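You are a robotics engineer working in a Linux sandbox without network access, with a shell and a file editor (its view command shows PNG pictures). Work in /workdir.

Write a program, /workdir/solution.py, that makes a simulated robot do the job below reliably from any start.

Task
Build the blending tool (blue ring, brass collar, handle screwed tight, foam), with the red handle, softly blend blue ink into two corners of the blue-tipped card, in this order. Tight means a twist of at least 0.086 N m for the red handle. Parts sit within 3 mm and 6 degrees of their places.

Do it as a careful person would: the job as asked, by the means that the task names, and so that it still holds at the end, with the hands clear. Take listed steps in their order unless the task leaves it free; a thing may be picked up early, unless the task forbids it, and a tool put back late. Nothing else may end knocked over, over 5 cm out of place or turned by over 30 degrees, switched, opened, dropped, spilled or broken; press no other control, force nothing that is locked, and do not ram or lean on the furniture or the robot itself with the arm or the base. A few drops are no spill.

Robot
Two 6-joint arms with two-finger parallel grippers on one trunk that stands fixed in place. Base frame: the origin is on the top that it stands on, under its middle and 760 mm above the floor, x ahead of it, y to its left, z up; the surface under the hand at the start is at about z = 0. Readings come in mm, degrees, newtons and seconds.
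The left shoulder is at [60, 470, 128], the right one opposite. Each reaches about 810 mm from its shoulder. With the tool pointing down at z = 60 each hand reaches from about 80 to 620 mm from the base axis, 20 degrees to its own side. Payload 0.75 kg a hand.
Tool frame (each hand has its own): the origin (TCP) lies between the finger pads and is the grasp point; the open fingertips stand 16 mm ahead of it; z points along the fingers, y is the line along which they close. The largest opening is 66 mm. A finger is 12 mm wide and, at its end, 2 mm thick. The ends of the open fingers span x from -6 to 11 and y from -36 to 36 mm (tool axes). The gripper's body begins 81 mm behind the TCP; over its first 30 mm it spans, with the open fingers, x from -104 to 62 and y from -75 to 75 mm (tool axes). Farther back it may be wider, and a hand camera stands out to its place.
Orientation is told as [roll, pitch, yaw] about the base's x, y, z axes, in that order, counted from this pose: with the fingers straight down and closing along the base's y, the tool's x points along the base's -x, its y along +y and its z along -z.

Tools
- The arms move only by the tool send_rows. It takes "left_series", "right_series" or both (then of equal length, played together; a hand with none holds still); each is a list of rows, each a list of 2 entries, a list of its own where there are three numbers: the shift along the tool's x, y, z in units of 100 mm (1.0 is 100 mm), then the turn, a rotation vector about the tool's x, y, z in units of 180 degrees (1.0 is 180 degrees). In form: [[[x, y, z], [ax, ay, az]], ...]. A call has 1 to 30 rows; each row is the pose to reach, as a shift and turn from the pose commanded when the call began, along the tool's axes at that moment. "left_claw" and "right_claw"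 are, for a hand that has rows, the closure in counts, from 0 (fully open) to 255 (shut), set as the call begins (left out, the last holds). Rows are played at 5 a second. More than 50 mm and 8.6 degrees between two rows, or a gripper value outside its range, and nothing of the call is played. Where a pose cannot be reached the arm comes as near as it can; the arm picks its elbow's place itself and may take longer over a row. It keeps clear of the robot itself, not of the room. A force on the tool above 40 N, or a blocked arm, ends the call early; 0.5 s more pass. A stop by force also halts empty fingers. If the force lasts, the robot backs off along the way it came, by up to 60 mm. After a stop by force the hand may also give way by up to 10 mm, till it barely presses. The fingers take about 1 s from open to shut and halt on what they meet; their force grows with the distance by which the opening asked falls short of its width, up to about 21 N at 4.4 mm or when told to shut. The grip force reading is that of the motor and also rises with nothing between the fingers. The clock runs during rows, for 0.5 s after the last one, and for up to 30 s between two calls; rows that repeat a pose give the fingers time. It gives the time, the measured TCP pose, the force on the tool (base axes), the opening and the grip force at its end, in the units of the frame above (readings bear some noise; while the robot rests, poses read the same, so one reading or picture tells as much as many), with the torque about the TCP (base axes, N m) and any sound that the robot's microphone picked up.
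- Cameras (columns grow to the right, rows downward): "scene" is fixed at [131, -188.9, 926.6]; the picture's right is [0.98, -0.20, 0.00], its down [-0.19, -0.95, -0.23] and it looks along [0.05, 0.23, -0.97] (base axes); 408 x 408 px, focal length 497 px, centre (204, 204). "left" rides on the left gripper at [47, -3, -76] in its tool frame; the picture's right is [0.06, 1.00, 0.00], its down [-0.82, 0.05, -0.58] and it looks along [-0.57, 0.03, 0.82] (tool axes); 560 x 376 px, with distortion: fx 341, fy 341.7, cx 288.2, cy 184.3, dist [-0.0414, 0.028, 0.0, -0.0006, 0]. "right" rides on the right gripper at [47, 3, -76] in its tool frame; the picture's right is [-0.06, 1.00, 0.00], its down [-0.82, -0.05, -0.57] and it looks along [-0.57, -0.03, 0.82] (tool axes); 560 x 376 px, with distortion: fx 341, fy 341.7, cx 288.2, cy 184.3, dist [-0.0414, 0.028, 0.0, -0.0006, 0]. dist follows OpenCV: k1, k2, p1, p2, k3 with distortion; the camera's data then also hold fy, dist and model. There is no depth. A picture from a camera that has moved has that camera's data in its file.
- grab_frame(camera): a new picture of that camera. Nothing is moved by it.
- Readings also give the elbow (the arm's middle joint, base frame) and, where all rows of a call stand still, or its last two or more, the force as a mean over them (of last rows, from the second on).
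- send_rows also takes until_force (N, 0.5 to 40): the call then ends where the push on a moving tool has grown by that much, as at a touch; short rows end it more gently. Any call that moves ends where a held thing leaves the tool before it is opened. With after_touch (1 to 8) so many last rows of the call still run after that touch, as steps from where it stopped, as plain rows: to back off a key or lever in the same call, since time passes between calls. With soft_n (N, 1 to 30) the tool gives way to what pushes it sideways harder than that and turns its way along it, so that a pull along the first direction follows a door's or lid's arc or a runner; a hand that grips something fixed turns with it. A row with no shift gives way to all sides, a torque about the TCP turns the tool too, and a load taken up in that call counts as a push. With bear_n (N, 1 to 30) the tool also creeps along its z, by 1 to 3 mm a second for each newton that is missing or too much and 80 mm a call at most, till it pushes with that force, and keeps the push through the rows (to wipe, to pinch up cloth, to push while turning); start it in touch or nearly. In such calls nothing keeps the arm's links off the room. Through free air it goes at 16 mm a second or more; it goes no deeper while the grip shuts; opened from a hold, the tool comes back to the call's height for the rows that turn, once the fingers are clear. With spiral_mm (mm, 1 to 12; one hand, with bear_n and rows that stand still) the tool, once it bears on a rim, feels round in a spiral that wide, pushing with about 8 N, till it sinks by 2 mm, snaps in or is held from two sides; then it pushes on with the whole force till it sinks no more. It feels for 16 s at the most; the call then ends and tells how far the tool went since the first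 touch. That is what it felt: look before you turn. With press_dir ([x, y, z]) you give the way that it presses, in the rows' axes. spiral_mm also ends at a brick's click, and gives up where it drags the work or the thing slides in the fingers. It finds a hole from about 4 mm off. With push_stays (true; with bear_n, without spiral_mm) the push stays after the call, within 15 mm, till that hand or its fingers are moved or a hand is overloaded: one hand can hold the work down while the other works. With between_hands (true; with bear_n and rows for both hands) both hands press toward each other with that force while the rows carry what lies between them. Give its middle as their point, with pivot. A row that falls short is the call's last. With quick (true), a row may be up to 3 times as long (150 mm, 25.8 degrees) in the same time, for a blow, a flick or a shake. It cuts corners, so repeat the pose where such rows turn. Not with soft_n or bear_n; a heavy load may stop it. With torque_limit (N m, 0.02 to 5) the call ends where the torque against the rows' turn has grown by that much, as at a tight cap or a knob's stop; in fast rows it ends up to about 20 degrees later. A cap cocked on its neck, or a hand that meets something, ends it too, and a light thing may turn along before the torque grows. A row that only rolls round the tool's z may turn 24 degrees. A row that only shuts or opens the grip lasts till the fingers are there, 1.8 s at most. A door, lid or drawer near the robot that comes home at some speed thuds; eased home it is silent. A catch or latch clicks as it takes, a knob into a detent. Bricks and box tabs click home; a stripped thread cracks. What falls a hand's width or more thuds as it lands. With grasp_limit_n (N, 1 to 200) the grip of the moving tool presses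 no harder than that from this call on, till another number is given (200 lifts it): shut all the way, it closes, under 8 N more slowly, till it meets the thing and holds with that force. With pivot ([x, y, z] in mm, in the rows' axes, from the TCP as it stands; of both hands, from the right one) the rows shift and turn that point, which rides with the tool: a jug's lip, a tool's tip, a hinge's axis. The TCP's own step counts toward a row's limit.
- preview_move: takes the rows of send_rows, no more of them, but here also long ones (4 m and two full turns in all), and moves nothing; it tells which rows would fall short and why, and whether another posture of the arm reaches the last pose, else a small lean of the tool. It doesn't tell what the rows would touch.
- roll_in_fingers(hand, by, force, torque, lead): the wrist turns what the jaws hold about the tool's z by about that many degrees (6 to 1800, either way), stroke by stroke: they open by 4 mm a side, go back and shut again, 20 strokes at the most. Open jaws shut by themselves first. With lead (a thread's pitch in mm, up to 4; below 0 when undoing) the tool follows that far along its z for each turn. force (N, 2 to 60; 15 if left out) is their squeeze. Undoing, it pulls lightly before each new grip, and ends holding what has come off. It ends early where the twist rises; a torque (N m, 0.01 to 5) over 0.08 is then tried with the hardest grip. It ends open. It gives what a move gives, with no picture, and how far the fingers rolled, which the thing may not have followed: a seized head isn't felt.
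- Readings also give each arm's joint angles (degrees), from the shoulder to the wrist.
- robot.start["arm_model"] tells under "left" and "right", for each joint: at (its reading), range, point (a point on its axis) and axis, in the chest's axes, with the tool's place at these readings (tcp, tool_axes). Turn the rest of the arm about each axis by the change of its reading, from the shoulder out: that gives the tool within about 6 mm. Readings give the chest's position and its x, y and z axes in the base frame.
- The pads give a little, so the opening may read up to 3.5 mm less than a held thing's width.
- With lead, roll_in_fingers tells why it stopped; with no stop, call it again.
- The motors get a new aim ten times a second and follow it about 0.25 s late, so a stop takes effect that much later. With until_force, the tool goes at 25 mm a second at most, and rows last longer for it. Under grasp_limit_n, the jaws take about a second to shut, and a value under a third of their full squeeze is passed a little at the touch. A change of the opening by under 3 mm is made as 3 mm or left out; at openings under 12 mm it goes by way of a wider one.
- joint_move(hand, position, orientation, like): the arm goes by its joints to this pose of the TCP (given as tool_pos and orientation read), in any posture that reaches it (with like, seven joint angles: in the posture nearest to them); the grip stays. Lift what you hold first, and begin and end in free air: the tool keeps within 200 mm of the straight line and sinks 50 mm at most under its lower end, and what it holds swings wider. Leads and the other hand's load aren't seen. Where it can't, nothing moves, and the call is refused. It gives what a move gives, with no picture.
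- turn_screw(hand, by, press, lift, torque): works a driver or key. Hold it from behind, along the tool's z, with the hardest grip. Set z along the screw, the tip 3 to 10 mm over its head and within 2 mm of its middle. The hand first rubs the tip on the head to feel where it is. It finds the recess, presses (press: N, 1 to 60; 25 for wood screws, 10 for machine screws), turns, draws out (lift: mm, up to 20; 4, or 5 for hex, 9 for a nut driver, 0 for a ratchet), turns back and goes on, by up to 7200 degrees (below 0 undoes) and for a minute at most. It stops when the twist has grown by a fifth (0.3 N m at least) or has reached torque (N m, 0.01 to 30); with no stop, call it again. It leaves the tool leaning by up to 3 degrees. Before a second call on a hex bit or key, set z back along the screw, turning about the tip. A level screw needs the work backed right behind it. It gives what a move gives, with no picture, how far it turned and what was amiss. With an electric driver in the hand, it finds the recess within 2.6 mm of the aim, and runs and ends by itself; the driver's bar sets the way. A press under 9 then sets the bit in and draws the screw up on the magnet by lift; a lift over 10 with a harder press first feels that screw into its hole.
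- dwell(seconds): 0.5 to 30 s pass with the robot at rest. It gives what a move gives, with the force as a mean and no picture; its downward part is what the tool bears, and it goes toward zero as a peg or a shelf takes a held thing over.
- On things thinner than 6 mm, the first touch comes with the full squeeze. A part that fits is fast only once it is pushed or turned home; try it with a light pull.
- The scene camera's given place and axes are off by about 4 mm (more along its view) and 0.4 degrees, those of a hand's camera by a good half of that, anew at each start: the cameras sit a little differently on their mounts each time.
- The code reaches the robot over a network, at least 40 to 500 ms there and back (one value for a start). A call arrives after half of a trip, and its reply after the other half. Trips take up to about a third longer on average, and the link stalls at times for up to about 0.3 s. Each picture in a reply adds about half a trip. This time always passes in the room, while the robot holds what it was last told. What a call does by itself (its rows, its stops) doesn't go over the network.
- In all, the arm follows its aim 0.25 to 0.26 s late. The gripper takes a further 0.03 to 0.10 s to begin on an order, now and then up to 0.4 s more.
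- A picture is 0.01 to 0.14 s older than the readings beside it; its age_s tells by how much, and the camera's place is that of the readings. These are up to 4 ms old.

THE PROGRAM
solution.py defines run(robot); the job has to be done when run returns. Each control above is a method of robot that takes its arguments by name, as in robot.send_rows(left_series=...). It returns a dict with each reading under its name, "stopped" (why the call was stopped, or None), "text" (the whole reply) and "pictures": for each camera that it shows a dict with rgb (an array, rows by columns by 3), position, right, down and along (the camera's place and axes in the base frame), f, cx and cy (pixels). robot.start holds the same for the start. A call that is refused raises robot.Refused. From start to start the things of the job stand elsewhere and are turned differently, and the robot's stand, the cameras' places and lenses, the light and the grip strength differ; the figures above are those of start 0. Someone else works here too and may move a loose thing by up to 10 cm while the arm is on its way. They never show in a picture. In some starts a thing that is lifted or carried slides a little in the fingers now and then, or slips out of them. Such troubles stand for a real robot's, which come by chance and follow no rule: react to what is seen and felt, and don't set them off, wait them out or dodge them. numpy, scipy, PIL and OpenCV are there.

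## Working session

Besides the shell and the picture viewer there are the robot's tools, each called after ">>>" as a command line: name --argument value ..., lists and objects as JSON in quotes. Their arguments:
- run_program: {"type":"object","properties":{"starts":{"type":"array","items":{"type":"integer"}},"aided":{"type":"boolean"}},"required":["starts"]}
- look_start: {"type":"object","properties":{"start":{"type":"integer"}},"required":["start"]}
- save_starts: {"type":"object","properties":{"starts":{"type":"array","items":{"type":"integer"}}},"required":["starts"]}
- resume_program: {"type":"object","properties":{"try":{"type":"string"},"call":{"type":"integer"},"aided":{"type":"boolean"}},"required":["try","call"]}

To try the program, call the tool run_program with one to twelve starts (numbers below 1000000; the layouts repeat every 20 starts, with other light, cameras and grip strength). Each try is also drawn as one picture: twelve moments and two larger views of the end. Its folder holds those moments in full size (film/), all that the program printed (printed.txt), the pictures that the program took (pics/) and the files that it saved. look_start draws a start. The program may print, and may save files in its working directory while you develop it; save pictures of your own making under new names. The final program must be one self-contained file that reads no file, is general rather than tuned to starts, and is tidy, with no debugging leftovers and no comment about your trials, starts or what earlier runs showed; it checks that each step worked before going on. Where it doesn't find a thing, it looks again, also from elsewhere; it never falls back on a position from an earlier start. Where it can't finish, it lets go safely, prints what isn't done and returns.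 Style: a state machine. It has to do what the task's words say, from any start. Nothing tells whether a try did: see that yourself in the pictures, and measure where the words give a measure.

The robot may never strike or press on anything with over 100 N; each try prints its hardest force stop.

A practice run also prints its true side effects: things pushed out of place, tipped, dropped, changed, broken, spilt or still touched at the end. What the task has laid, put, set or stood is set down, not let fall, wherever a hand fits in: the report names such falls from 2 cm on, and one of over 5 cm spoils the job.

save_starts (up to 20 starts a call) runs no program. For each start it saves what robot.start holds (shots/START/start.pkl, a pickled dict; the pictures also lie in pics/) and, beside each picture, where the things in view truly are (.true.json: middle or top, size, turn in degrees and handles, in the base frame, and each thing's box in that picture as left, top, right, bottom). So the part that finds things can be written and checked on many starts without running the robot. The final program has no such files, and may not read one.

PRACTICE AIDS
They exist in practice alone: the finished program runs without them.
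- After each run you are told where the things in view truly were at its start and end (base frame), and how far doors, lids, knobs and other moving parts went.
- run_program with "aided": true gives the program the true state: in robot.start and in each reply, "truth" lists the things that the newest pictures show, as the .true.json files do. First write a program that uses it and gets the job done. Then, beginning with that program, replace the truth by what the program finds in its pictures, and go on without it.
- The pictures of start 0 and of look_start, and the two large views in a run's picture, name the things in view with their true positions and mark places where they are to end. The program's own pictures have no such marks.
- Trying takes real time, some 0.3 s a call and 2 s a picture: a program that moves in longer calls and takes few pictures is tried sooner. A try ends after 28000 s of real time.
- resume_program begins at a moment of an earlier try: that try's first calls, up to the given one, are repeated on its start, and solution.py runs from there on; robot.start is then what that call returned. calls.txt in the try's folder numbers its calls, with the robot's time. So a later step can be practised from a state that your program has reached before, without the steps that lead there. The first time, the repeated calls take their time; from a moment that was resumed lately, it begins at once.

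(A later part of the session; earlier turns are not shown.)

View /workdir/tmp/v.png

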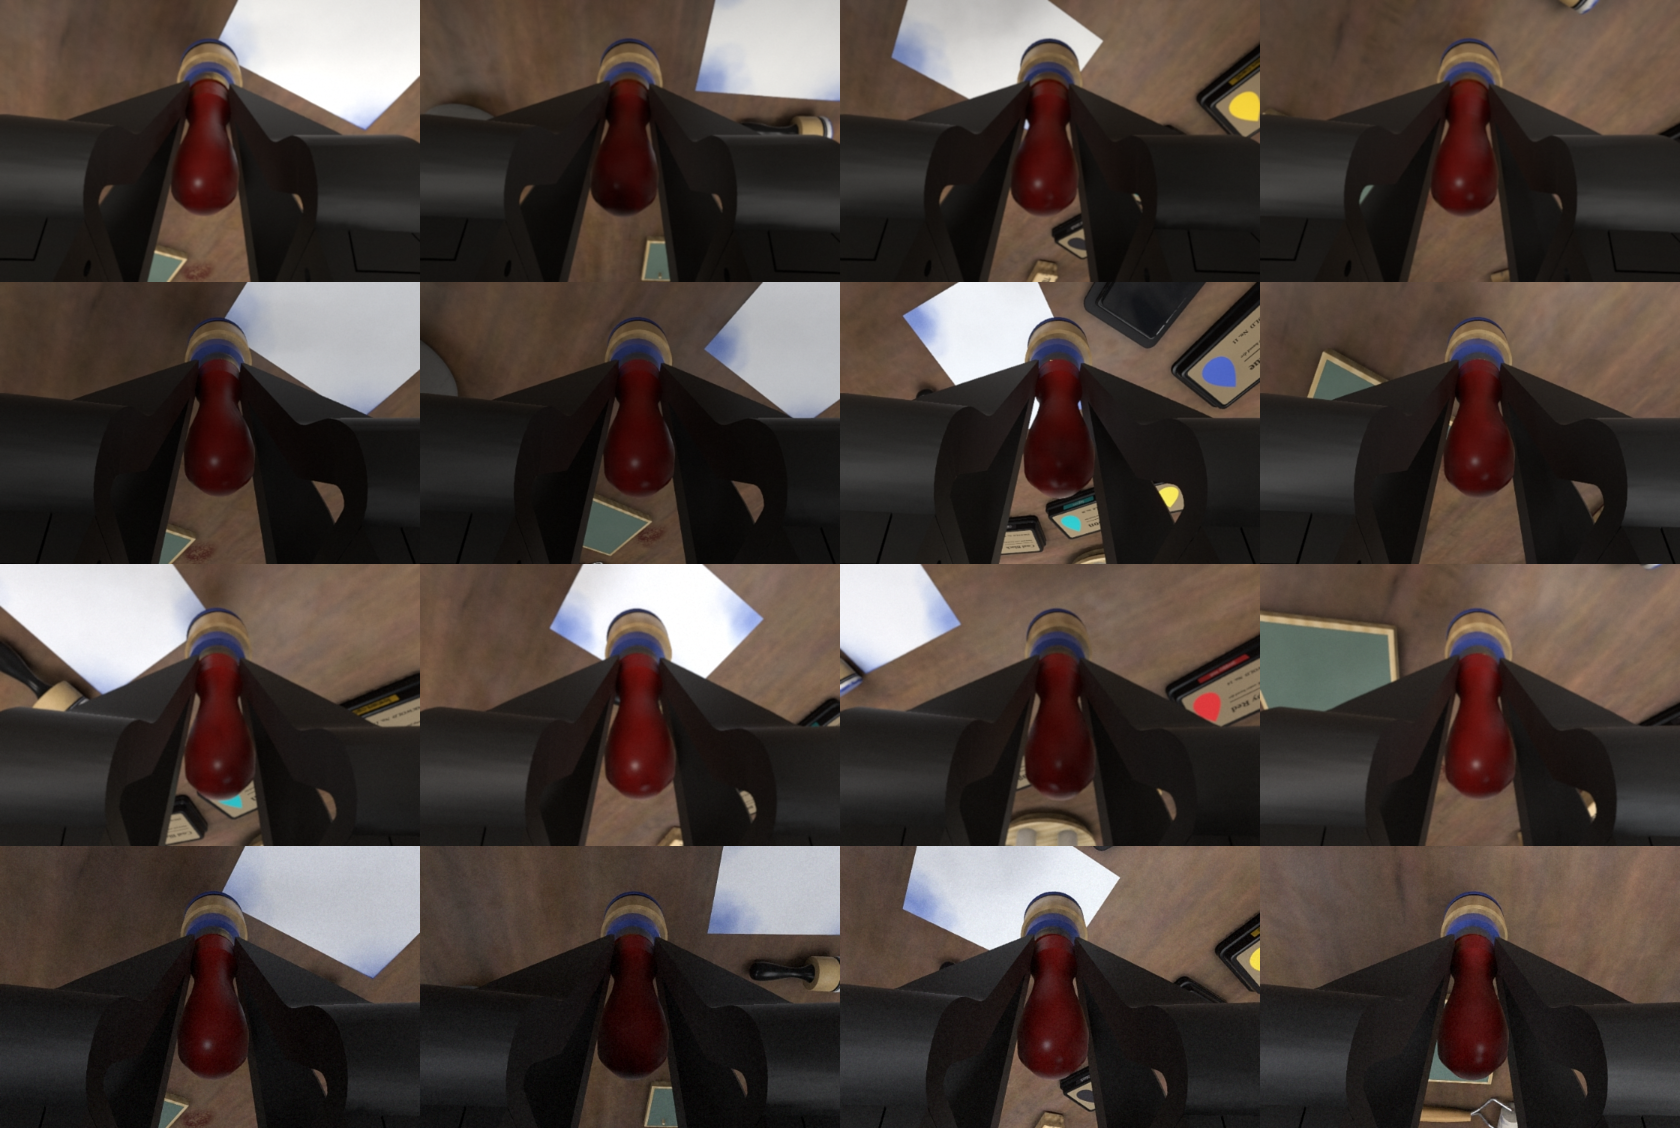

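>>> run_program --starts '[136,137,138,121,130,129,123,134]'

```text
start 136: the program ran to its end; ended at 1501 s after 747 calls; force stops 0; side effects: none; picture: runs/062_start136/film.png
truly, at the start (base frame, mm): wooden head middle [176.0, -42.0, 22.0], turned -136.0 degrees; blue ring middle [338.0, -121.0, 4.0], turned -27.0 degrees; brass collar middle [240.0, -219.0, 9.0], turned 7.0 degrees; fresh foam disc middle [241.0, -128.0, 12.0], turned -83.0 degrees; red handle middle [262.0, -66.0, 9.0], turned -84.0 degrees; white card with a blue corner middle [289.0, 177.0, 1.0], its own corners [[220.0, 231.0, 0.0], [219.0, 123.0, 0.0], [359.0, 122.0, 0.0], [359.0, 230.0, 0.0]], 100% lying open; blending tool for blue ink middle [303.0, 94.0, 13.0], turned -84.0 degrees; blue foam pad middle [342.0, 99.0, 19.0], turned -84.0 degrees; blending parts board middle [219.0, -157.0, 9.0], turned 97.0 degrees; black ink pad lid middle [504.0, 35.0, 12.0], turned -106.0 degrees; heat tool switch middle [355.0, -386.0, 55.0], turned to -12.0 degrees (shut -12.0, open 12.0); black ink pad middle [504.0, 35.0, 8.0], turned -106.0 degrees; rubber stamp middle [505.0, -100.0, 12.0], turned -76.0 degrees; rubber roller middle [335.0, -270.0, 16.0], turned to 1.8 degrees (shut 0.0, open 360.0); craft heat tool middle [296.0, -385.0, 25.0], turned -90.0 degrees; teal ink pad lid middle [500.0, 160.0, 12.0], turned -87.0 degrees
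truly, at the end (base frame, mm): wooden head middle [285.0, 4.0, 28.0], turned -30.0 degrees; blue ring middle [285.0, 3.0, 29.0], turned 81.0 degrees; brass collar middle [285.0, 3.0, 37.0], turned -167.0 degrees; fresh foam disc middle [285.0, 5.0, 3.0], turned -66.0 degrees; red handle middle [285.0, 4.0, 69.0], turned -167.0 degrees; white card with a blue corner middle [286.0, 172.0, 1.0], its own corners [[216.0, 226.0, 0.0], [215.0, 118.0, 0.0], [355.0, 117.0, 0.0], [356.0, 225.0, 0.0]], 100% lying open; embosser lever middle [267.0, -590.0, 115.0], turned to -0.0 degrees (shut 0.0, open 33.0); heat tool switch middle [355.0, -386.0, 55.0], turned to -12.0 degrees (shut -12.0, open 12.0); craft heat tool middle [296.0, -385.0, 25.0], turned -90.0 degrees; embosser die middle [310.0, -590.0, 23.0], slid to -0.0 (shut 0.0, open 8.0); seal embosser middle [287.0, -590.0, 43.0], turned -90.0 degrees; blue ink pad lid middle [293.0, 342.0, 7.0], turned -72.0 degrees; rubber roller middle [335.0, -270.0, 16.0], turned to 1.8 degrees (shut 0.0, open 360.0); blue ink pad middle [198.0, 312.0, 8.0], turned -67.0 degrees; ink roller middle [267.0, -270.0, 7.0], turned -90.0 degrees; craft heat tool cord middle [521.0, -447.0, 8.0]
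truly, parts that move: heat tool switch turns from -12 (shut) to 12 (open) degrees: -12 at the start, -12 to -12 on the way, -12 at the end; rubber roller turns from 0 (shut) to 360 (open) degrees: 1.8 at the start, 1.8 to 1.8 on the way, 1.8 at the end; embosser lever turns from 0 (shut) to 33 (open) degrees: -0 at the start, -0 to -0 on the way, -0 at the end; mister trigger turns from 0 (shut) to 22 (open) degrees: -0 at the start, -0 to -0 on the way, -0 at the end; embosser die slides from 0 (shut) to 8 (open) mm: -0 at the start, -0 to -0 on the way, -0 at the end
Trouble with the blue ring: the blue ring is no longer where it was
The handle is tight: its twist rose by 0.16 N m.
A corner is blended, to a tint of 0.37.
A corner is blended, to a tint of 0.47.
The job is done.

start 137: the program ran to its end; ended at 1249 s after 698 calls; force stops 0; side effects: none; picture: runs/062_start137/film.png
truly, at the start (base frame, mm): wooden head middle [235.0, -60.0, 22.0], turned 86.0 degrees; blue ring middle [319.0, -74.0, 4.0], turned 119.0 degrees; brass collar middle [294.0, -215.0, 9.0], turned 98.0 degrees; fresh foam disc middle [258.0, -135.0, 12.0], turned -91.0 degrees; red handle middle [349.0, -167.0, 9.0], turned 44.0 degrees; white card with a blue corner middle [289.0, 177.0, 1.0], its own corners [[220.0, 231.0, 0.0], [219.0, 123.0, 0.0], [359.0, 122.0, 0.0], [359.0, 230.0, 0.0]], 100% lying open; heat tool switch middle [355.0, -386.0, 55.0], turned to -12.0 degrees (shut -12.0, open 12.0); embosser lever middle [267.0, -590.0, 115.0], turned to -0.0 degrees (shut 0.0, open 33.0); blending tool for blue ink middle [303.0, 94.0, 13.0], turned -84.0 degrees; blue foam pad middle [342.0, 99.0, 19.0], turned -84.0 degrees; craft heat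 tool middle [296.0, -385.0, 25.0], turned -90.0 degrees; blending parts board middle [232.0, -160.0, 9.0], turned 89.0 degrees; craft heat tool cord middle [521.0, -447.0, 8.0]; seal embosser middle [287.0, -590.0, 43.0], turned -90.0 degrees; rubber roller middle [335.0, -270.0, 16.0], turned to 1.8 degrees (shut 0.0, open 360.0); black ink pad lid middle [504.0, 35.0, 12.0], turned -106.0 degrees
truly, at the end (base frame, mm): wooden head middle [280.0, -21.0, 28.0], turned -38.0 degrees; blue ring middle [280.0, -22.0, 29.0], turned -1.0 degrees; brass collar middle [281.0, -22.0, 37.0], turned 44.0 degrees; fresh foam disc middle [280.0, -21.0, 3.0], turned -91.0 degrees; red handle middle [280.0, -21.0, 69.0], turned -167.0 degrees; white card with a blue corner middle [291.0, 180.0, 1.0], its own corners [[220.0, 233.0, 0.0], [223.0, 125.0, 0.0], [363.0, 128.0, 0.0], [360.0, 236.0, 0.0]], 100% lying open; embosser lever middle [267.0, -590.0, 115.0], turned to -0.0 degrees (shut 0.0, open 33.0); heat tool switch middle [355.0, -386.0, 55.0], turned to -12.0 degrees (shut -12.0, open 12.0); craft heat tool middle [296.0, -385.0, 25.0], turned -90.0 degrees; blank white card middle [275.0, 525.0, 1.0], its own corners [[203.0, 575.0, 0.0], [208.0, 467.0, 0.0], [348.0, 475.0, 0.0], [342.0, 583.0, 0.0]], 100% lying open; embosser die middle [310.0, -590.0, 23.0], slid to -0.0 (shut 0.0, open 8.0); seal embosser middle [287.0, -590.0, 43.0], turned -90.0 degrees; blue ink pad lid middle [378.0, 378.0, 7.0], turned -64.0 degrees; blue ink pad middle [289.0, 335.0, 8.0], turned -59.0 degrees; white gift tag blank middle [435.0, 530.0, 1.0], its own corners [[396.0, 561.0, 0.0], [390.0, 508.0, 0.0], [475.0, 499.0, 0.0], [480.0, 552.0, 0.0]], 100% lying open; cream card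 middle [270.0, 665.0, 1.0], its own corners [[202.0, 721.0, 0.0], [198.0, 613.0, 0.0], [338.0, 609.0, 0.0], [342.0, 716.0, 0.0]], 100% lying open
truly, parts that move: heat tool switch turns from -12 (shut) to 12 (open) degrees: -12 at the start, -12 to -12 on the way, -12 at the end; embosser lever turns from 0 (shut) to 33 (open) degrees: -0 at the start, -0 to -0 on the way, -0 at the end; rubber roller turns from 0 (shut) to 360 (open) degrees: 1.8 at the start, 1.8 to 1.8 on the way, 1.8 at the end; embosser die slides from 0 (shut) to 8 (open) mm: -0 at the start, -0 to -0 on the way, -0 at the end
The handle is tight: its twist rose by 0.17 N m.
A corner is blended, to a tint of 0.43.
A corner is blended, to a tint of 0.49.
The job is done.

start 138: the program ran to its end; ended at 1155 s after 623 calls; force stops 0; side effects: none; picture: runs/062_start138/film.png
truly, at the start (base frame, mm): wooden head middle [348.0, -161.0, 22.0], turned 70.0 degrees; blue ring middle [272.0, -164.0, 13.0], turned 176.0 degrees; brass collar middle [267.0, -214.0, 4.0], turned 86.0 degrees; fresh foam disc middle [262.0, -93.0, 12.0], turned -85.0 degrees; red handle middle [178.0, -138.0, 14.0], turned 175.0 degrees; white card with a blue corner middle [289.0, 177.0, 1.0], its own corners [[220.0, 231.0, 0.0], [219.0, 123.0, 0.0], [359.0, 122.0, 0.0], [359.0, 230.0, 0.0]], 100% lying open; heat tool switch middle [355.0, -386.0, 55.0], turned to -12.0 degrees (shut -12.0, open 12.0); craft heat tool middle [296.0, -385.0, 25.0], turned -90.0 degrees; rubber roller middle [335.0, -270.0, 16.0], turned to 1.8 degrees (shut 0.0, open 360.0); white gift tag blank middle [435.0, 530.0, 1.0], its own corners [[396.0, 561.0, 0.0], [390.0, 508.0, 0.0], [475.0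, 499.0, 0.0], [480.0, 552.0, 0.0]], 100% lying open; blue ink pad lid middle [399.0, 359.0, 7.0], turned -96.0 degrees; red ink pad lid middle [500.0, 405.0, 12.0], turned -79.0 degrees; ink roller middle [267.0, -270.0, 7.0], turned -90.0 degrees; red ink pad middle [500.0, 405.0, 8.0], turned -79.0 degrees; embosser lever middle [267.0, -590.0, 115.0], turned to -0.0 degrees (shut 0.0, open 33.0); blue ink pad middle [300.0, 369.0, 8.0], turned -91.0 degrees
truly, at the end (base frame, mm): wooden head middle [286.0, 6.0, 28.0], turned 19.0 degrees; blue ring middle [285.0, 5.0, 29.0], turned 144.0 degrees; brass collar middle [286.0, 5.0, 37.0], turned 85.0 degrees; fresh foam disc middle [285.0, 6.0, 3.0], turned -85.0 degrees; red handle middle [285.0, 6.0, 69.0], turned 6.0 degrees; white card with a blue corner middle [289.0, 181.0, 1.0], its own corners [[220.0, 235.0, 0.0], [219.0, 127.0, 0.0], [359.0, 127.0, 0.0], [359.0, 234.0, 0.0]], 100% lying open; embosser lever middle [267.0, -590.0, 115.0], turned to -0.0 degrees (shut 0.0, open 33.0); heat tool switch middle [355.0, -386.0, 55.0], turned to -12.0 degrees (shut -12.0, open 12.0); craft heat tool middle [296.0, -385.0, 25.0], turned -90.0 degrees; embosser die middle [310.0, -590.0, 23.0], slid to -0.0 (shut 0.0, open 8.0); seal embosser middle [287.0, -590.0, 43.0], turned -90.0 degrees; blue ink pad middle [300.0, 369.0, 8.0], turned -91.0 degrees; rubber roller middle [335.0, -270.0, 16.0], turned to 1.8 degrees (shut 0.0, open 360.0); ink roller middle [267.0, -270.0, 7.0], turned -90.0 degrees; craft heat tool cord middle [521.0, -447.0, 8.0]; sponge middle [530.0, -610.0, 16.0]
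truly, parts that move: heat tool switch turns from -12 (shut) to 12 (open) degrees: -12 at the start, -12 to -12 on the way, -12 at the end; rubber roller turns from 0 (shut) to 360 (open) degrees: 1.8 at the start, 1.8 to 1.8 on the way, 1.8 at the end; embosser lever turns from 0 (shut) to 33 (open) degrees: -0 at the start, -0 to -0 on the way, -0 at the end; embosser die slides from 0 (shut) to 8 (open) mm: -0 at the start, -0 to -0 on the way, -0 at the end
The handle is tight: its twist rose by 0.18 N m.
A corner is blended, to a tint of 0.38.
A corner is blended, to a tint of 0.43.
The job is done.

start 121: the program ran to its end; ended at 1321 s after 719 calls; force stops 0; side effects: none; picture: runs/062_start121/film.png
truly, at the start (base frame, mm): wooden head middle [310.0, -150.0, 22.0], turned 12.0 degrees; blue ring middle [354.0, -251.0, 4.0], turned 106.0 degrees; brass collar middle [174.0, -262.0, 4.0], turned -48.0 degrees; fresh foam disc middle [278.0, -224.0, 12.0], turned -90.0 degrees; red handle middle [259.0, -299.0, 16.0], turned -132.0 degrees; white card with a blue corner middle [289.0, 77.0, 1.0], its own corners [[220.0, 131.0, 0.0], [219.0, 23.0, 0.0], [359.0, 22.0, 0.0], [359.0, 130.0, 0.0]], 100% lying open; white gift tag blank middle [435.0, 430.0, 1.0], its own corners [[396.0, 461.0, 0.0], [390.0, 408.0, 0.0], [474.0, 399.0, 0.0], [480.0, 452.0, 0.0]], 100% lying open; kraft gift tag blank middle [432.0, 520.0, 1.0], its own corners [[387.0, 543.0, 0.0], [392.0, 489.0, 0.0], [477.0, 497.0, 0.0], [472.0, 551.0, 0.0]], 100% lying open; blank white card middle [275.0, 425.0, 1.0], its own corners [[202.0, 475.0, 0.0], [208.0, 367.0, 0.0], [348.0, 375.0, 0.0], [342.0, 483.0, 0.0]], 100% lying open; cream card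 middle [270.0, 565.0, 1.0], its own corners [[202.0, 621.0, 0.0], [198.0, 513.0, 0.0], [338.0, 509.0, 0.0], [342.0, 617.0, 0.0]], 100% lying open; scrap card with trial dabs middle [458.0, 630.0, 1.0], its own corners [[381.0, 674.0, 0.0], [396.0, 567.0, 0.0], [535.0, 586.0, 0.0], [520.0, 693.0, 0.0]], 100% lying open; spare blending tool middle [585.0, 400.0, 36.0], turned -90.0 degrees; red ink pad lid middle [500.0, 305.0, 12.0], turned -79.0 degrees; red ink pad middle [500.0, 305.0, 8.0], turned -79.0 degrees; blue ink pad lid middle [296.0, 286.0, 7.0], turned -94.0 degrees; blending tool for red ink middle [595.0, 310.0, 42.0], turned -90.0 degrees
truly, at the end (base frame, mm): wooden head middle [216.0, -42.0, 28.0], turned -97.0 degrees; blue ring middle [216.0, -42.0, 29.0], turned -12.0 degrees; brass collar middle [217.0, -43.0, 37.0], turned 77.0 degrees; fresh foam disc middle [217.0, -41.0, 3.0], turned -51.0 degrees; red handle middle [216.0, -42.0, 69.0], turned -95.0 degrees; white card with a blue corner middle [286.0, 72.0, 1.0], its own corners [[217.0, 126.0, 0.0], [216.0, 18.0, 0.0], [356.0, 17.0, 0.0], [356.0, 125.0, 0.0]], 100% lying open; heat tool switch middle [355.0, -486.0, 55.0], turned to -12.0 degrees (shut -12.0, open 12.0); craft heat tool middle [296.0, -485.0, 25.0], turned -90.0 degrees; embosser lever middle [268.0, -690.0, 115.0], turned to -0.0 degrees (shut 0.0, open 33.0); blank white card middle [275.0, 425.0, 1.0], its own corners [[202.0, 475.0, 0.0], [208.0, 367.0, 0.0], [348.0, 375.0, 0.0], [342.0, 483.0, 0.0]], 100% lying open; rubber roller middle [335.0, -370.0, 16.0], turned to 1.8 degrees (shut 0.0, open 360.0); ink roller middle [267.0, -370.0, 7.0], turned -90.0 degrees; cream card middle [270.0, 565.0, 1.0],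 its own corners [[202.0, 621.0, 0.0], [198.0, 513.0, 0.0], [338.0, 509.0, 0.0], [342.0, 617.0, 0.0]], 100% lying open; kraft gift tag blank middle [432.0, 520.0, 1.0], its own corners [[387.0, 543.0, 0.0], [392.0, 489.0, 0.0], [477.0, 497.0, 0.0], [472.0, 551.0, 0.0]], 100% lying open; white gift tag blank middle [435.0, 430.0, 1.0], its own corners [[396.0, 461.0, 0.0], [390.0, 408.0, 0.0], [474.0, 399.0, 0.0], [480.0, 452.0, 0.0]], 100% lying open; embosser die middle [310.0, -690.0, 23.0], slid to -0.0 (shut 0.0, open 8.0)
truly, parts that move: rubber roller turns from 0 (shut) to 360 (open) degrees: 1.8 at the start, 1.8 to 1.8 on the way, 1.8 at the end; heat tool switch turns from -12 (shut) to 12 (open) degrees: -12 at the start, -12 to -12 on the way, -12 at the end; embosser lever turns from 0 (shut) to 33 (open) degrees: -0 at the start, -0 to -0 on the way, -0 at the end; embosser die slides from 0 (shut) to 8 (open) mm: -0 at the start, -0 to -0 on the way, -0 at the end
The handle is tight: its twist rose by 0.17 N m.
A corner is blended, to a tint of 0.38.
A corner is blended, to a tint of 0.40.
The job is done.

start 130: the program ran to its end; ended at 1306 s after 642 calls; force stops 0; side effects: none; picture: runs/062_start130/film.png
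truly, at the start (base frame, mm): wooden head middle [346.0, -194.0, 22.0], turned -132.0 degrees; blue ring middle [327.0, -52.0, 4.0], turned 10.0 degrees; brass collar middle [183.0, -63.0, 4.0], turned 97.0 degrees; fresh foam disc middle [278.0, -124.0, 12.0], turned -90.0 degrees; red handle middle [327.0, -125.0, 14.0], turned 55.0 degrees; white card with a blue corner middle [289.0, 177.0, 1.0], its own corners [[220.0, 231.0, 0.0], [219.0, 123.0, 0.0], [359.0, 122.0, 0.0], [359.0, 230.0, 0.0]], 100% lying open; heat tool switch middle [355.0, -386.0, 55.0], turned to -12.0 degrees (shut -12.0, open 12.0); blending tool for blue ink middle [303.0, 94.0, 13.0], turned -84.0 degrees; blue foam pad middle [342.0, 99.0, 19.0], turned -84.0 degrees; craft heat tool middle [296.0, -385.0, 25.0], turned -90.0 degrees; rubber roller middle [335.0, -270.0, 16.0], turned to 1.8 degrees (shut 0.0, open 360.0); ink roller middle [267.0, -270.0, 7.0], turned -90.0 degrees; blending parts board middle [252.0, -150.0, 9.0], turned 90.0 degrees; flower stamp middle [505.0, -270.0, 12.0], turned -80.0 degrees; black ink pad lid middle [504.0, 35.0, 12.0], turned -106.0 degrees; black ink pad middle [504.0, 35.0, 8.0], turned -106.0 degrees
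truly, at the end (base frame, mm): wooden head middle [278.0, -23.0, 28.0], turned 155.0 degrees; blue ring middle [278.0, -24.0, 29.0], turned -43.0 degrees; brass collar middle [278.0, -24.0, 37.0], turned 13.0 degrees; fresh foam disc middle [278.0, -23.0, 3.0], turned -93.0 degrees; red handle middle [278.0, -23.0, 69.0], turned -5.0 degrees; white card with a blue corner middle [284.0, 175.0, 1.0], its own corners [[214.0, 229.0, 0.0], [214.0, 121.0, 0.0], [354.0, 121.0, 0.0], [354.0, 229.0, 0.0]], 100% lying open; embosser lever middle [267.0, -590.0, 115.0], turned to -0.0 degrees (shut 0.0, open 33.0); heat tool switch middle [355.0, -386.0, 55.0], turned to -12.0 degrees (shut -12.0, open 12.0); craft heat tool middle [296.0, -385.0, 25.0], turned -90.0 degrees; embosser die middle [310.0, -590.0, 23.0], slid to -0.0 (shut 0.0, open 8.0); seal embosser middle [287.0, -590.0, 43.0], turned -90.0 degrees; rubber roller middle [335.0, -270.0, 16.0], turned to 1.8 degrees (shut 0.0, open 360.0); ink roller middle [267.0, -270.0, 7.0], turned -90.0 degrees; craft heat tool cord middle [521.0, -447.0, 8.0]; sponge middle [530.0, -610.0, 16.0]; yellow ink pad lid middle [504.0, 282.0, 12.0], turned -97.0 degrees
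truly, parts that move: heat tool switch turns from -12 (shut) to 12 (open) degrees: -12 at the start, -12 to -12 on the way, -12 at the end; rubber roller turns from 0 (shut) to 360 (open) degrees: 1.8 at the start, 1.8 to 1.8 on the way, 1.8 at the end; mister trigger turns from 0 (shut) to 22 (open) degrees: -0 at the start, -0 to -0 on the way, -0 at the end; embosser lever turns from 0 (shut) to 33 (open) degrees: -0 at the start, -0 to -0 on the way, -0 at the end; embosser die slides from 0 (shut) to 8 (open) mm: -0 at the start, -0 to -0 on the way, -0 at the end
The handle is tight: its twist rose by 0.17 N m.
A corner is blended, to a tint of 0.42.
A corner is blended, to a tint of 0.47.
The job is done.

start 129: the program ran to its end; ended at 1262 s after 687 calls; force stops 0; side effects: none; picture: runs/062_start129/film.png
truly, at the start (base frame, mm): wooden head middle [225.0, -42.0, 22.0], turned 89.0 degrees; blue ring middle [352.0, -75.0, 4.0], turned 96.0 degrees; brass collar middle [179.0, -181.0, 4.0], turned -83.0 degrees; fresh foam disc middle [297.0, -134.0, 12.0], turned -91.0 degrees; red handle middle [284.0, -51.0, 9.0], turned 27.0 degrees; white card with a blue corner middle [289.0, 177.0, 1.0], its own corners [[220.0, 231.0, 0.0], [219.0, 123.0, 0.0], [359.0, 122.0, 0.0], [359.0, 230.0, 0.0]], 100% lying open; rubber roller middle [335.0, -270.0, 16.0], turned to 1.8 degrees (shut 0.0, open 360.0); blue foam pad middle [342.0, 99.0, 19.0], turned -84.0 degrees; heat tool switch middle [355.0, -386.0, 55.0], turned to -12.0 degrees (shut -12.0, open 12.0); blending tool for blue ink middle [303.0, 94.0, 13.0], turned -84.0 degrees; ink roller middle [267.0, -270.0, 7.0], turned -90.0 degrees; craft heat tool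 middle [296.0, -385.0, 25.0], turned -90.0 degrees; blending parts board middle [270.0, -159.0, 9.0], turned 89.0 degrees; black ink pad lid middle [504.0, 35.0, 12.0], turned -106.0 degrees; black ink pad middle [504.0, 35.0, 8.0], turned -106.0 degrees; flower stamp middle [505.0, -270.0, 12.0], turned -80.0 degrees
truly, at the end (base frame, mm): wooden head middle [285.0, -18.0, 28.0], turned -24.0 degrees; blue ring middle [285.0, -18.0, 29.0], turned 24.0 degrees; brass collar middle [286.0, -18.0, 37.0], turned 161.0 degrees; fresh foam disc middle [286.0, -18.0, 3.0], turned -71.0 degrees; red handle middle [285.0, -18.0, 69.0], turned -96.0 degrees; white card with a blue corner middle [287.0, 175.0, 1.0], its own corners [[218.0, 229.0, 0.0], [217.0, 121.0, 0.0], [357.0, 120.0, 0.0], [357.0, 228.0, 0.0]], 100% lying open; embosser lever middle [267.0, -590.0, 115.0], turned to -0.0 degrees (shut 0.0, open 33.0); heat tool switch middle [355.0, -386.0, 55.0], turned to -12.0 degrees (shut -12.0, open 12.0); craft heat tool middle [296.0, -385.0, 25.0], turned -90.0 degrees; embosser die middle [310.0, -590.0, 23.0], slid to -0.0 (shut 0.0, open 8.0); seal embosser middle [287.0, -590.0, 43.0], turned -90.0 degrees; blue ink pad middle [227.0, 311.0, 8.0], turned -27.0 degrees; rubber roller middle [335.0, -270.0, 16.0], turned to 1.8 degrees (shut 0.0, open 360.0); ink roller middle [267.0, -270.0, 7.0], turned -90.0 degrees; craft heat tool cord middle [521.0, -447.0, 8.0]; sponge middle [530.0, -610.0, 16.0]
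truly, parts that move: rubber roller turns from 0 (shut) to 360 (open) degrees: 1.8 at the start, 1.8 to 1.8 on the way, 1.8 at the end; heat tool switch turns from -12 (shut) to 12 (open) degrees: -12 at the start, -12 to -12 on the way, -12 at the end; embosser lever turns from 0 (shut) to 33 (open) degrees: -0 at the start, -0 to -0 on the way, -0 at the end; embosser die slides from 0 (shut) to 8 (open) mm: -0 at the start, -0 to -0 on the way, -0 at the end
Trouble with the brass collar: the brass collar is no longer where it was
The handle is tight: its twist rose by 0.16 N m.
A corner is blended, to a tint of 0.38.
A corner is blended, to a tint of 0.38.
The job is done.

start 123: the program ran to its end; ended at 1276 s after 701 calls; force stops 0; side effects: none; picture: runs/062_start123/film.png
truly, at the start (base frame, mm): wooden head middle [349.0, -112.0, 22.0], turned -103.0 degrees; blue ring middle [306.0, -41.0, 4.0], turned 34.0 degrees; brass collar middle [227.0, -127.0, 13.0], turned -38.0 degrees; fresh foam disc middle [206.0, -47.0, 12.0], turned -88.0 degrees; red handle middle [167.0, -198.0, 9.0], turned -141.0 degrees; white card with a blue corner middle [289.0, 177.0, 1.0], its own corners [[220.0, 231.0, 0.0], [219.0, 123.0, 0.0], [359.0, 122.0, 0.0], [359.0, 230.0, 0.0]], 100% lying open; blending tool for blue ink middle [303.0, 94.0, 13.0], turned -84.0 degrees; blue foam pad middle [342.0, 99.0, 19.0], turned -84.0 degrees; blending parts board middle [181.0, -74.0, 9.0], turned 92.0 degrees; heat tool switch middle [355.0, -386.0, 55.0], turned to -12.0 degrees (shut -12.0, open 12.0); black ink pad lid middle [504.0, 35.0, 12.0], turned -106.0 degrees; black ink pad middle [504.0, 35.0, 8.0], turned -106.0 degrees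; craft heat tool middle [296.0, -385.0, 25.0], turned -90.0 degrees; embosser lever middle [267.0, -590.0, 115.0], turned to -0.0 degrees (shut 0.0, open 33.0); rubber stamp middle [505.0, -100.0, 12.0], turned -76.0 degrees; teal ink pad lid middle [500.0, 160.0, 12.0], turned -87.0 degrees
truly, at the end (base frame, mm): wooden head middle [286.0, 2.0, 28.0], turned 81.0 degrees; blue ring middle [285.0, 1.0, 29.0], turned -149.0 degrees; brass collar middle [285.0, 2.0, 37.0], turned 156.0 degrees; fresh foam disc middle [286.0, 2.0, 3.0], turned -91.0 degrees; red handle middle [286.0, 2.0, 69.0], turned 157.0 degrees; white card with a blue corner middle [284.0, 175.0, 1.0], its own corners [[214.0, 230.0, 0.0], [213.0, 122.0, 0.0], [353.0, 120.0, 0.0], [354.0, 228.0, 0.0]], 100% lying open; embosser lever middle [267.0, -590.0, 115.0], turned to -0.0 degrees (shut 0.0, open 33.0); heat tool switch middle [355.0, -386.0, 55.0], turned to -12.0 degrees (shut -12.0, open 12.0); craft heat tool middle [296.0, -385.0, 25.0], turned -90.0 degrees; embosser die middle [310.0, -590.0, 23.0], slid to -0.0 (shut 0.0, open 8.0); blue ink pad lid middle [279.0, 404.0, 7.0], turned -40.0 degrees; seal embosser middle [287.0, -590.0, 43.0], turned -90.0 degrees; blue ink pad middle [215.0, 328.0, 8.0], turned -35.0 degrees; rubber roller middle [335.0, -270.0, 16.0], turned to 1.8 degrees (shut 0.0, open 360.0); red ink pad lid middle [500.0, 405.0, 12.0], turned -79.0 degrees; ink roller middle [267.0, -270.0, 7.0], turned -90.0 degrees
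truly, parts that move: heat tool switch turns from -12 (shut) to 12 (open) degrees: -12 at the start, -12 to -12 on the way, -12 at the end; embosser lever turns from 0 (shut) to 33 (open) degrees: -0 at the start, -0 to -0 on the way, -0 at the end; rubber roller turns from 0 (shut) to 360 (open) degrees: 1.8 at the start, 1.8 to 1.8 on the way, 1.8 at the end; mister trigger turns from 0 (shut) to 22 (open) degrees: -0 at the start, -0 to -0 on the way, -0 at the end; embosser die slides from 0 (shut) to 8 (open) mm: -0 at the start, -0 to -0 on the way, -0 at the end
Trouble with standing the handle up: the red handle is no longer where it was
The handle is tight: its twist rose by 0.18 N m.
A corner is blended, to a tint of 0.38.
A corner is blended, to a tint of 0.42.
The job is done.

start 134: the program ran to its end; ended at 1352 s after 752 calls; force stops 0; side effects: none; picture: runs/062_start134/film.png
truly, at the start (base frame, mm): wooden head middle [353.0, -184.0, 22.0], turned 120.0 degrees; blue ring middle [197.0, -152.0, 4.0], turned -162.0 degrees; brass collar middle [288.0, -151.0, 4.0], turned 136.0 degrees; fresh foam disc middle [278.0, -224.0, 12.0], turned -90.0 degrees; red handle middle [367.0, -296.0, 9.0], turned -113.0 degrees; white card with a blue corner middle [289.0, 77.0, 1.0], its own corners [[220.0, 131.0, 0.0], [219.0, 23.0, 0.0], [359.0, 22.0, 0.0], [359.0, 130.0, 0.0]], 100% lying open; heat tool switch middle [355.0, -486.0, 55.0], turned to -12.0 degrees (shut -12.0, open 12.0); craft heat tool middle [296.0, -485.0, 25.0], turned -90.0 degrees; rubber roller middle [334.0, -370.0, 16.0], turned to 1.8 degrees (shut 0.0, open 360.0); white gift tag blank middle [435.0, 430.0, 1.0], its own corners [[396.0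, 461.0, 0.0], [390.0, 408.0, 0.0], [475.0, 399.0, 0.0], [480.0, 452.0, 0.0]], 100% lying open; kraft gift tag blank middle [432.0, 520.0, 1.0], its own corners [[387.0, 543.0, 0.0], [392.0, 489.0, 0.0], [477.0, 497.0, 0.0], [472.0, 550.0, 0.0]], 100% lying open; ink roller middle [267.0, -370.0, 7.0], turned -90.0 degrees; spare blending tool middle [585.0, 400.0, 36.0], turned -90.0 degrees; scrap card with trial dabs middle [458.0, 630.0, 1.0], its own corners [[381.0, 674.0, 0.0], [396.0, 567.0, 0.0], [535.0, 586.0, 0.0], [520.0, 693.0, 0.0]], 100% lying open; red ink pad lid middle [500.0, 305.0, 12.0], turned -79.0 degrees; blending parts board middle [252.0, -250.0, 9.0], turned 90.0 degrees
truly, at the end (base frame, mm): wooden head middle [219.0, -37.0, 28.0], turned 26.0 degrees; blue ring middle [218.0, -38.0, 29.0], turned 113.0 degrees; brass collar middle [218.0, -37.0, 37.0], turned 50.0 degrees; fresh foam disc middle [219.0, -38.0, 3.0], turned -105.0 degrees; red handle middle [219.0, -37.0, 69.0], turned -55.0 degrees; white card with a blue corner middle [292.0, 79.0, 1.0], its own corners [[221.0, 132.0, 0.0], [223.0, 24.0, 0.0], [362.0, 26.0, 0.0], [361.0, 134.0, 0.0]], 100% lying open; heat tool switch middle [355.0, -486.0, 55.0], turned to -12.0 degrees (shut -12.0, open 12.0); craft heat tool middle [296.0, -485.0, 25.0], turned -90.0 degrees; embosser lever middle [267.0, -690.0, 115.0], turned to -0.0 degrees (shut 0.0, open 33.0); rubber roller middle [334.0, -370.0, 16.0], turned to 1.8 degrees (shut 0.0, open 360.0); ink roller middle [267.0, -370.0, 7.0], turned -90.0 degrees; embosser die middle [310.0, -690.0, 23.0], slid to -0.0 (shut 0.0, open 8.0); seal embosser middle [287.0, -690.0, 43.0], turned -90.0 degrees; blue ink pad lid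 middle [344.0, 277.0, 7.0], turned -68.0 degrees; flower stamp middle [505.0, -370.0, 12.0], turned -80.0 degrees; craft heat tool cord middle [521.0, -547.0, 8.0]
truly, parts that move: heat tool switch turns from -12 (shut) to 12 (open) degrees: -12 at the start, -12 to -12 on the way, -12 at the end; rubber roller turns from 0 (shut) to 360 (open) degrees: 1.8 at the start, 1.8 to 1.8 on the way, 1.8 at the end; embosser die slides from 0 (shut) to 8 (open) mm: -0 at the start, -0 to -0 on the way, -0 at the end; embosser lever turns from 0 (shut) to 33 (open) degrees: -0 at the start, -0 to -0 on the way, -0 at the end
The handle is tight: its twist rose by 0.13 N m.
A corner is blended, to a tint of 0.42.
A corner is blended, to a tint of 0.43.
The job is done.
```

```bash
cd /workdir && python - <<'E'
import glob,cv2,numpy as np
S=(136,137,138,121,130,129,123,134)
tiles=[];ends=[]
for s in S:
    L=sorted(glob.glob(f'runs/062_start{s}/pics/*_left.png'),key=lambda p:int(p.split('/')[-1].split('_')[0]))
    a=[cv2.resize(cv2.imread(p),(400,269)) for p in (L[-4],L[-3])]
    for im in a: cv2.putText(im,str(s),(5,260),0,0.7,(255,255,255),2)
    tiles.append(np.hstack(a))
    F=sorted(glob.glob(f'runs/062_start{s}/film/11_*'))[0]
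    im=cv2.imread(F)[:,120:520]
    cv2.putText(im,str(s),(5,25),0,0.7,(255,255,255),2)
    ends.append(im)
cv2.imwrite('tmp/v.png',np.vstack([np.hstack(tiles[i:i+2]) for i in range(0,8,2)]))
cv2.imwrite('tmp/v2.png',np.vstack([np.hstack(ends[:4]),np.hstack(ends[4:])]))
E
for d in runs/061_* runs/062_*; do echo "$d: $(cat $d/printed.txt | tr '\n' '|')"; done
```

```text
runs/061_start126: The handle is tight: its twist rose by 0.18 N m.|A corner is blended, to a tint of 0.44.|A corner is blended, to a tint of 0.39.|The job is done.|
runs/061_start131: The handle is tight: its twist rose by 0.20 N m.|A corner is blended, to a tint of 0.41.|A corner is blended, to a tint of 0.46.|The job is done.|
runs/061_start132: Trouble with the brass collar: the brass collar is no longer where it was|The handle is tight: its twist rose by 0.16 N m.|A corner is blended, to a tint of 0.44.|A corner is blended, to a tint of 0.39.|The job is done.|
runs/061_start135: The handle is tight: its twist rose by 0.15 N m.|A corner is blended, to a tint of 0.45.|A corner is blended, to a tint of 0.40.|The job is done.|
runs/062_start121: The handle is tight: its twist rose by 0.17 N m.|A corner is blended, to a tint of 0.38.|A corner is blended, to a tint of 0.40.|The job is done.|
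runs/062_start123: Trouble with standing the handle up: the red handle is no longer where it was|The handle is tight: its twist rose by 0.18 N m.|A corner is blended, to a tint of 0.38.|A corner is blended, to a tint of 0.42.|The job is done.|
runs/062_start129: Trouble with the brass collar: the brass collar is no longer where it was|The handle is tight: its twist rose by 0.16 N m.|A corner is blended, to a tint of 0.38.|A corner is blended, to a tint of 0.38.|The job is done.|
runs/062_start130: The handle is tight: its twist rose by 0.17 N m.|A corner is blended, to a tint of 0.42.|A corner is blended, to a tint of 0.47.|The job is done.|
runs/062_start134: The handle is tight: its twist rose by 0.13 N m.|A corner is blended, to a tint of 0.42.|A corner is blended, to a tint of 0.43.|The job is done.|
runs/062_start136: Trouble with the blue ring: the blue ring is no longer where it was|The handle is tight: its twist rose by 0.16 N m.|A corner is blended, to a tint of 0.37.|A corner is blended, to a tint of 0.47.|The job is done.|
runs/062_start137: The handle is tight: its twist rose by 0.17 N m.|A corner is blended, to a tint of 0.43.|A corner is blended, to a tint of 0.49.|The job is done.|
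runs/062_start138: The handle is tight: its twist rose by 0.18 N m.|A corner is blended, to a tint of 0.38.|A corner is blended, to a tint of 0.43.|The job is done.|
```

View /workdir/tmp/v.png

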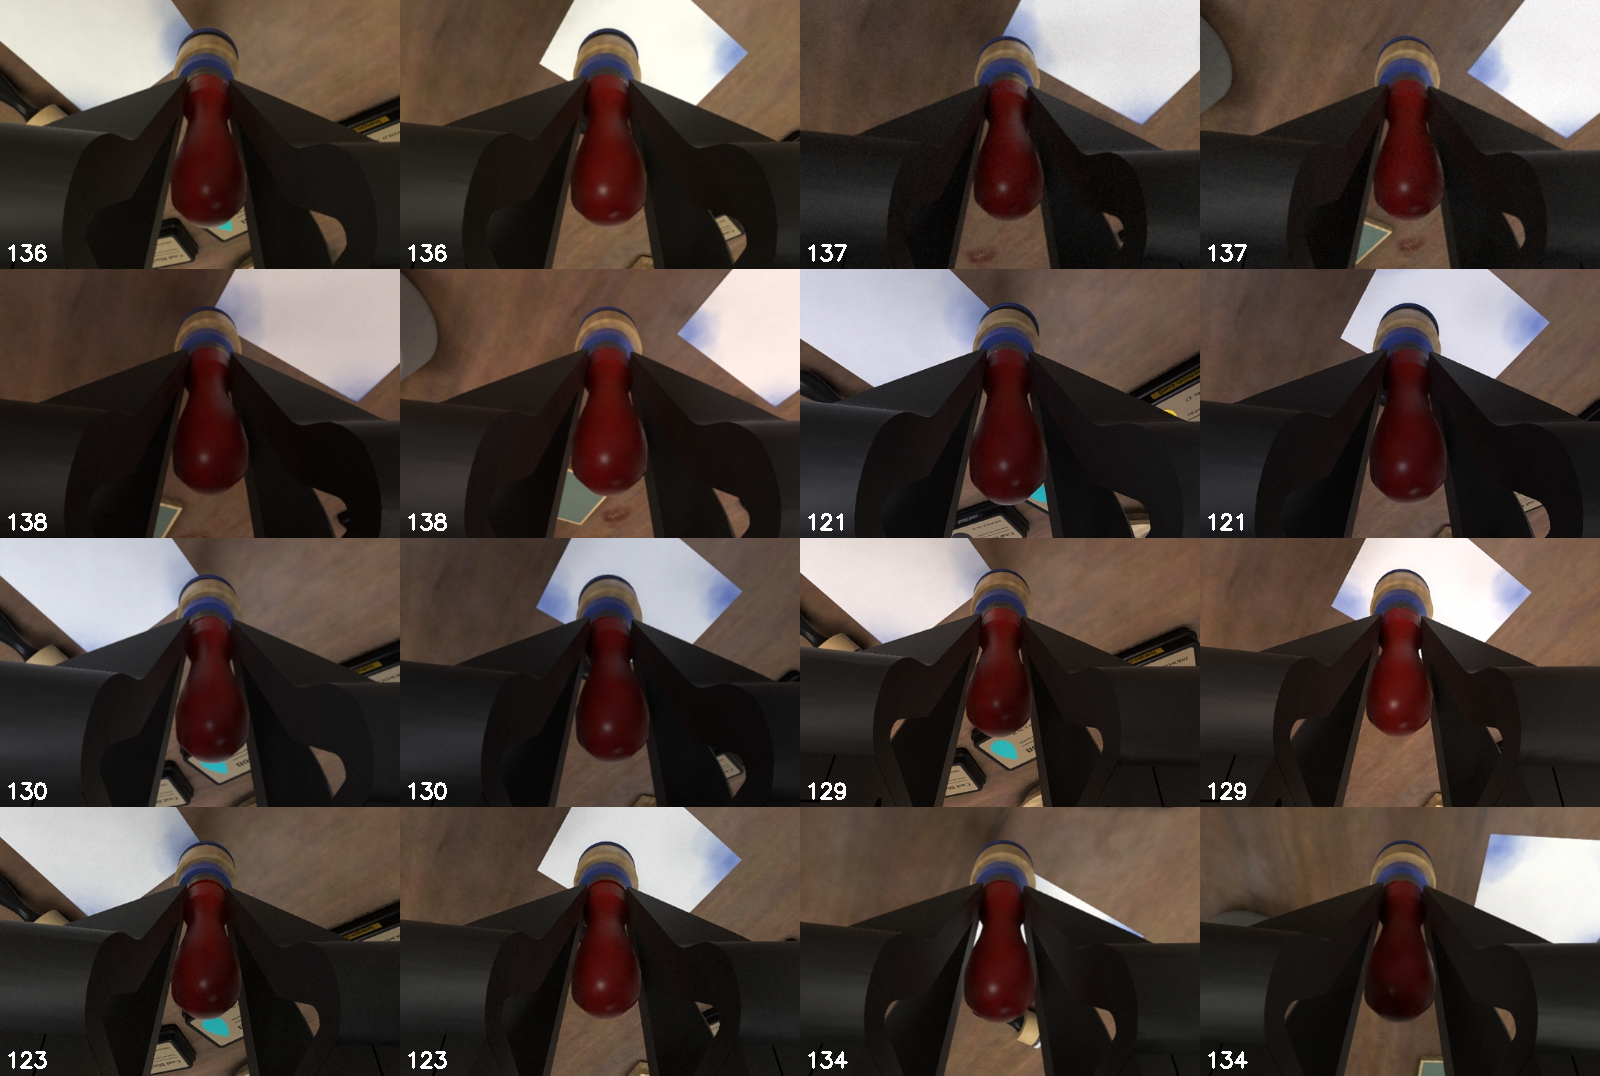

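View /workdir/tmp/v2.png

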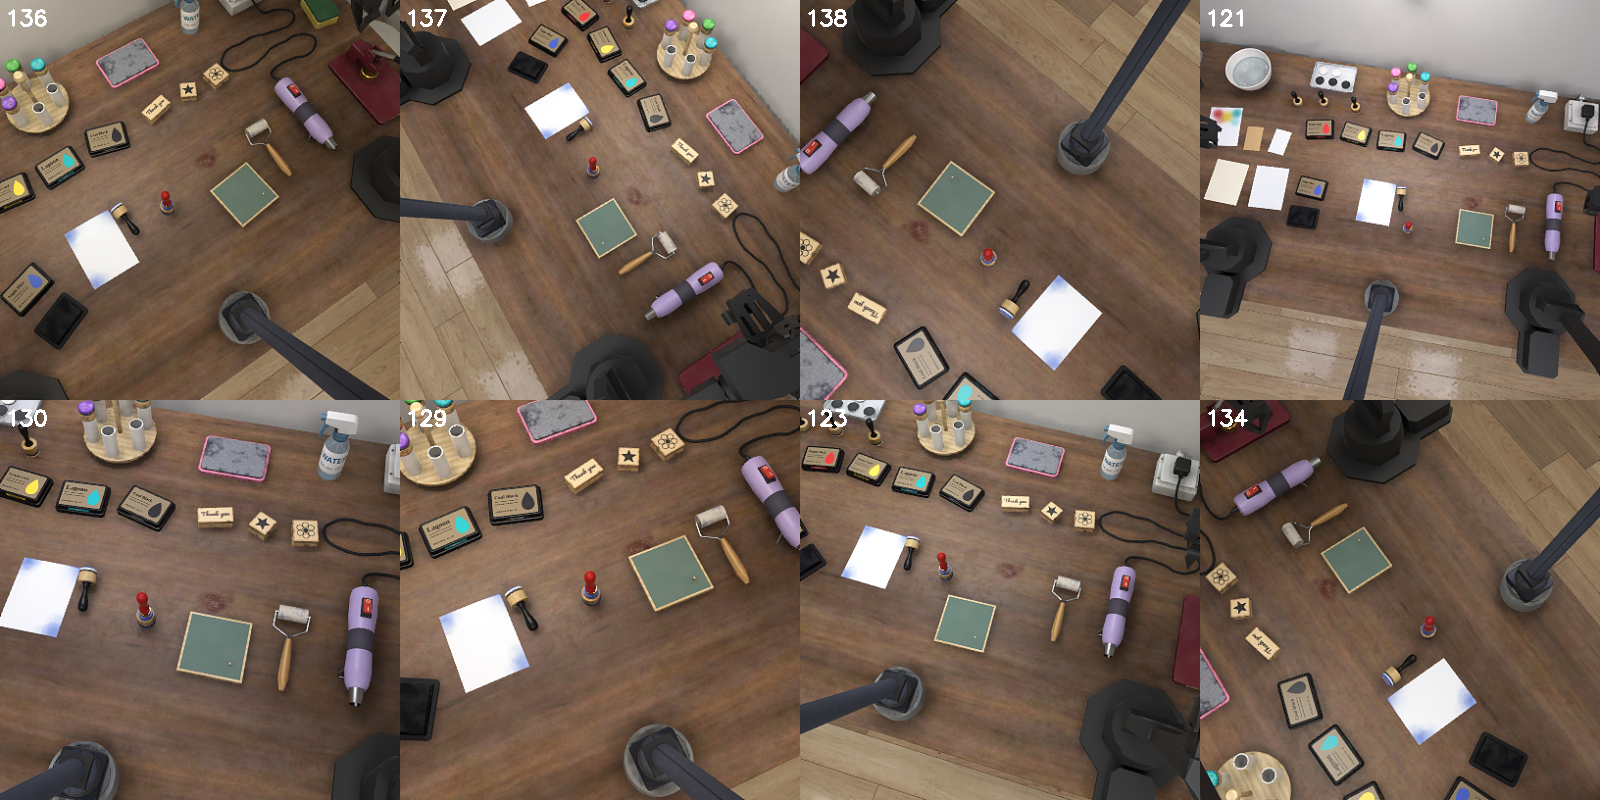

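```bash
cd /workdir && cmp solution.py tmp/final_v2.py && echo unchanged; grep -nE "open\(|pickle|truth|imwrite|imread|\.save|np\.load|trace\(|mark\(|checkpoint|debug|TODO|sleep|import |print\(" solution.py; echo ---; grep -nEi "#.*(start|trial|run |try|tries|earlier|showed|seen in)" solution.py; echo ---; grep -nEi '""".*(trial|earlier run|showed|tuned)' solution.py; echo ---; sed -n 1,40p solution.py; echo ...; grep -n "^class \|^def run" solution.py
```

```text
unchanged
10:import collections
11:import copy
12:import enum
13:import functools
14:import itertools
15:import math
17:import cv2
18:import numpy as np
19:from scipy.spatial.transform import Rotation
1235:    def open(self, width):
1245:        self.open(30)
1440:        self.open(width)
1526:        self.open(width)
1672:                print(f"Trouble with {self.state.value}: {trouble}")
1690:                print(f"Trouble with emptying the hands: {trouble}")
1702:            hand.open(max(34.0, hand.width + 10))
1711:                print(f"Could not park the {hand.hand} hand: {trouble}")
1717:        print("Not done: " + "; ".join(missing) if missing else "The job is done.")
1729:            hand.open(66)
1743:            hand.open(66)
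2003:            hand.open(32)
2048:                print(f"The handle is tight: its twist rose by {twist:.2f} N m.")
2051:        left.open(52)
2071:        left.open(52)
2186:            print(f"A corner is blended, to a tint of {tint:.2f}.")
---
29:# ---------------------------------------------------------------- geometry
---
---
"""Builds the blending tool and blends blue ink into two corners of the blue-tipped card.

The arms are first calibrated on the table's grain, with their hand cameras. The right hand then stacks ring,
collar and handle on the head, tightens the handle while the left hand holds the head, and presses the foam on.
The left hand inks the foam and rubs two blank corners of the card till they are softly blue.

`Job` is the state machine. It looks at the tool after each step and after any trouble, and goes on from what it sees.
Lengths are in mm in the base frame; `p` is a place and `R` holds axes as columns.
"""
import collections
import copy
import enum
import functools
import itertools
import math

import cv2
import numpy as np
from scipy.spatial.transform import Rotation

UP, TCP = np.array([0.0, 0.0, 1.0]), np.zeros(3)
TOOL_DOWN = np.diag([-1.0, 1.0, -1.0])


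class Trouble(Exception):
    """A step did not work; the state machine decides what comes next."""


# ---------------------------------------------------------------- geometry

def unit(v):
    v = np.asarray(v, float)
    return v / np.linalg.norm(v)


def norm(v):
    return float(np.linalg.norm(v))


def turn(w):
...
25:class Trouble(Exception):
98:class Camera:
137:class Chain:
180:class Arm:
459:class Grain:
527:class View:
534:class Calibration:
674:class Shape:
769:class Shot(Camera):
811:class Fit:
911:class Part:
1033:class Slab:
1079:class Place:
1128:class Room:
1201:class Grip:
1216:class Hand(Arm):
1584:class Patch:
1617:class State(enum.Enum):
1635:class Job:
2228:def run(robot):
```

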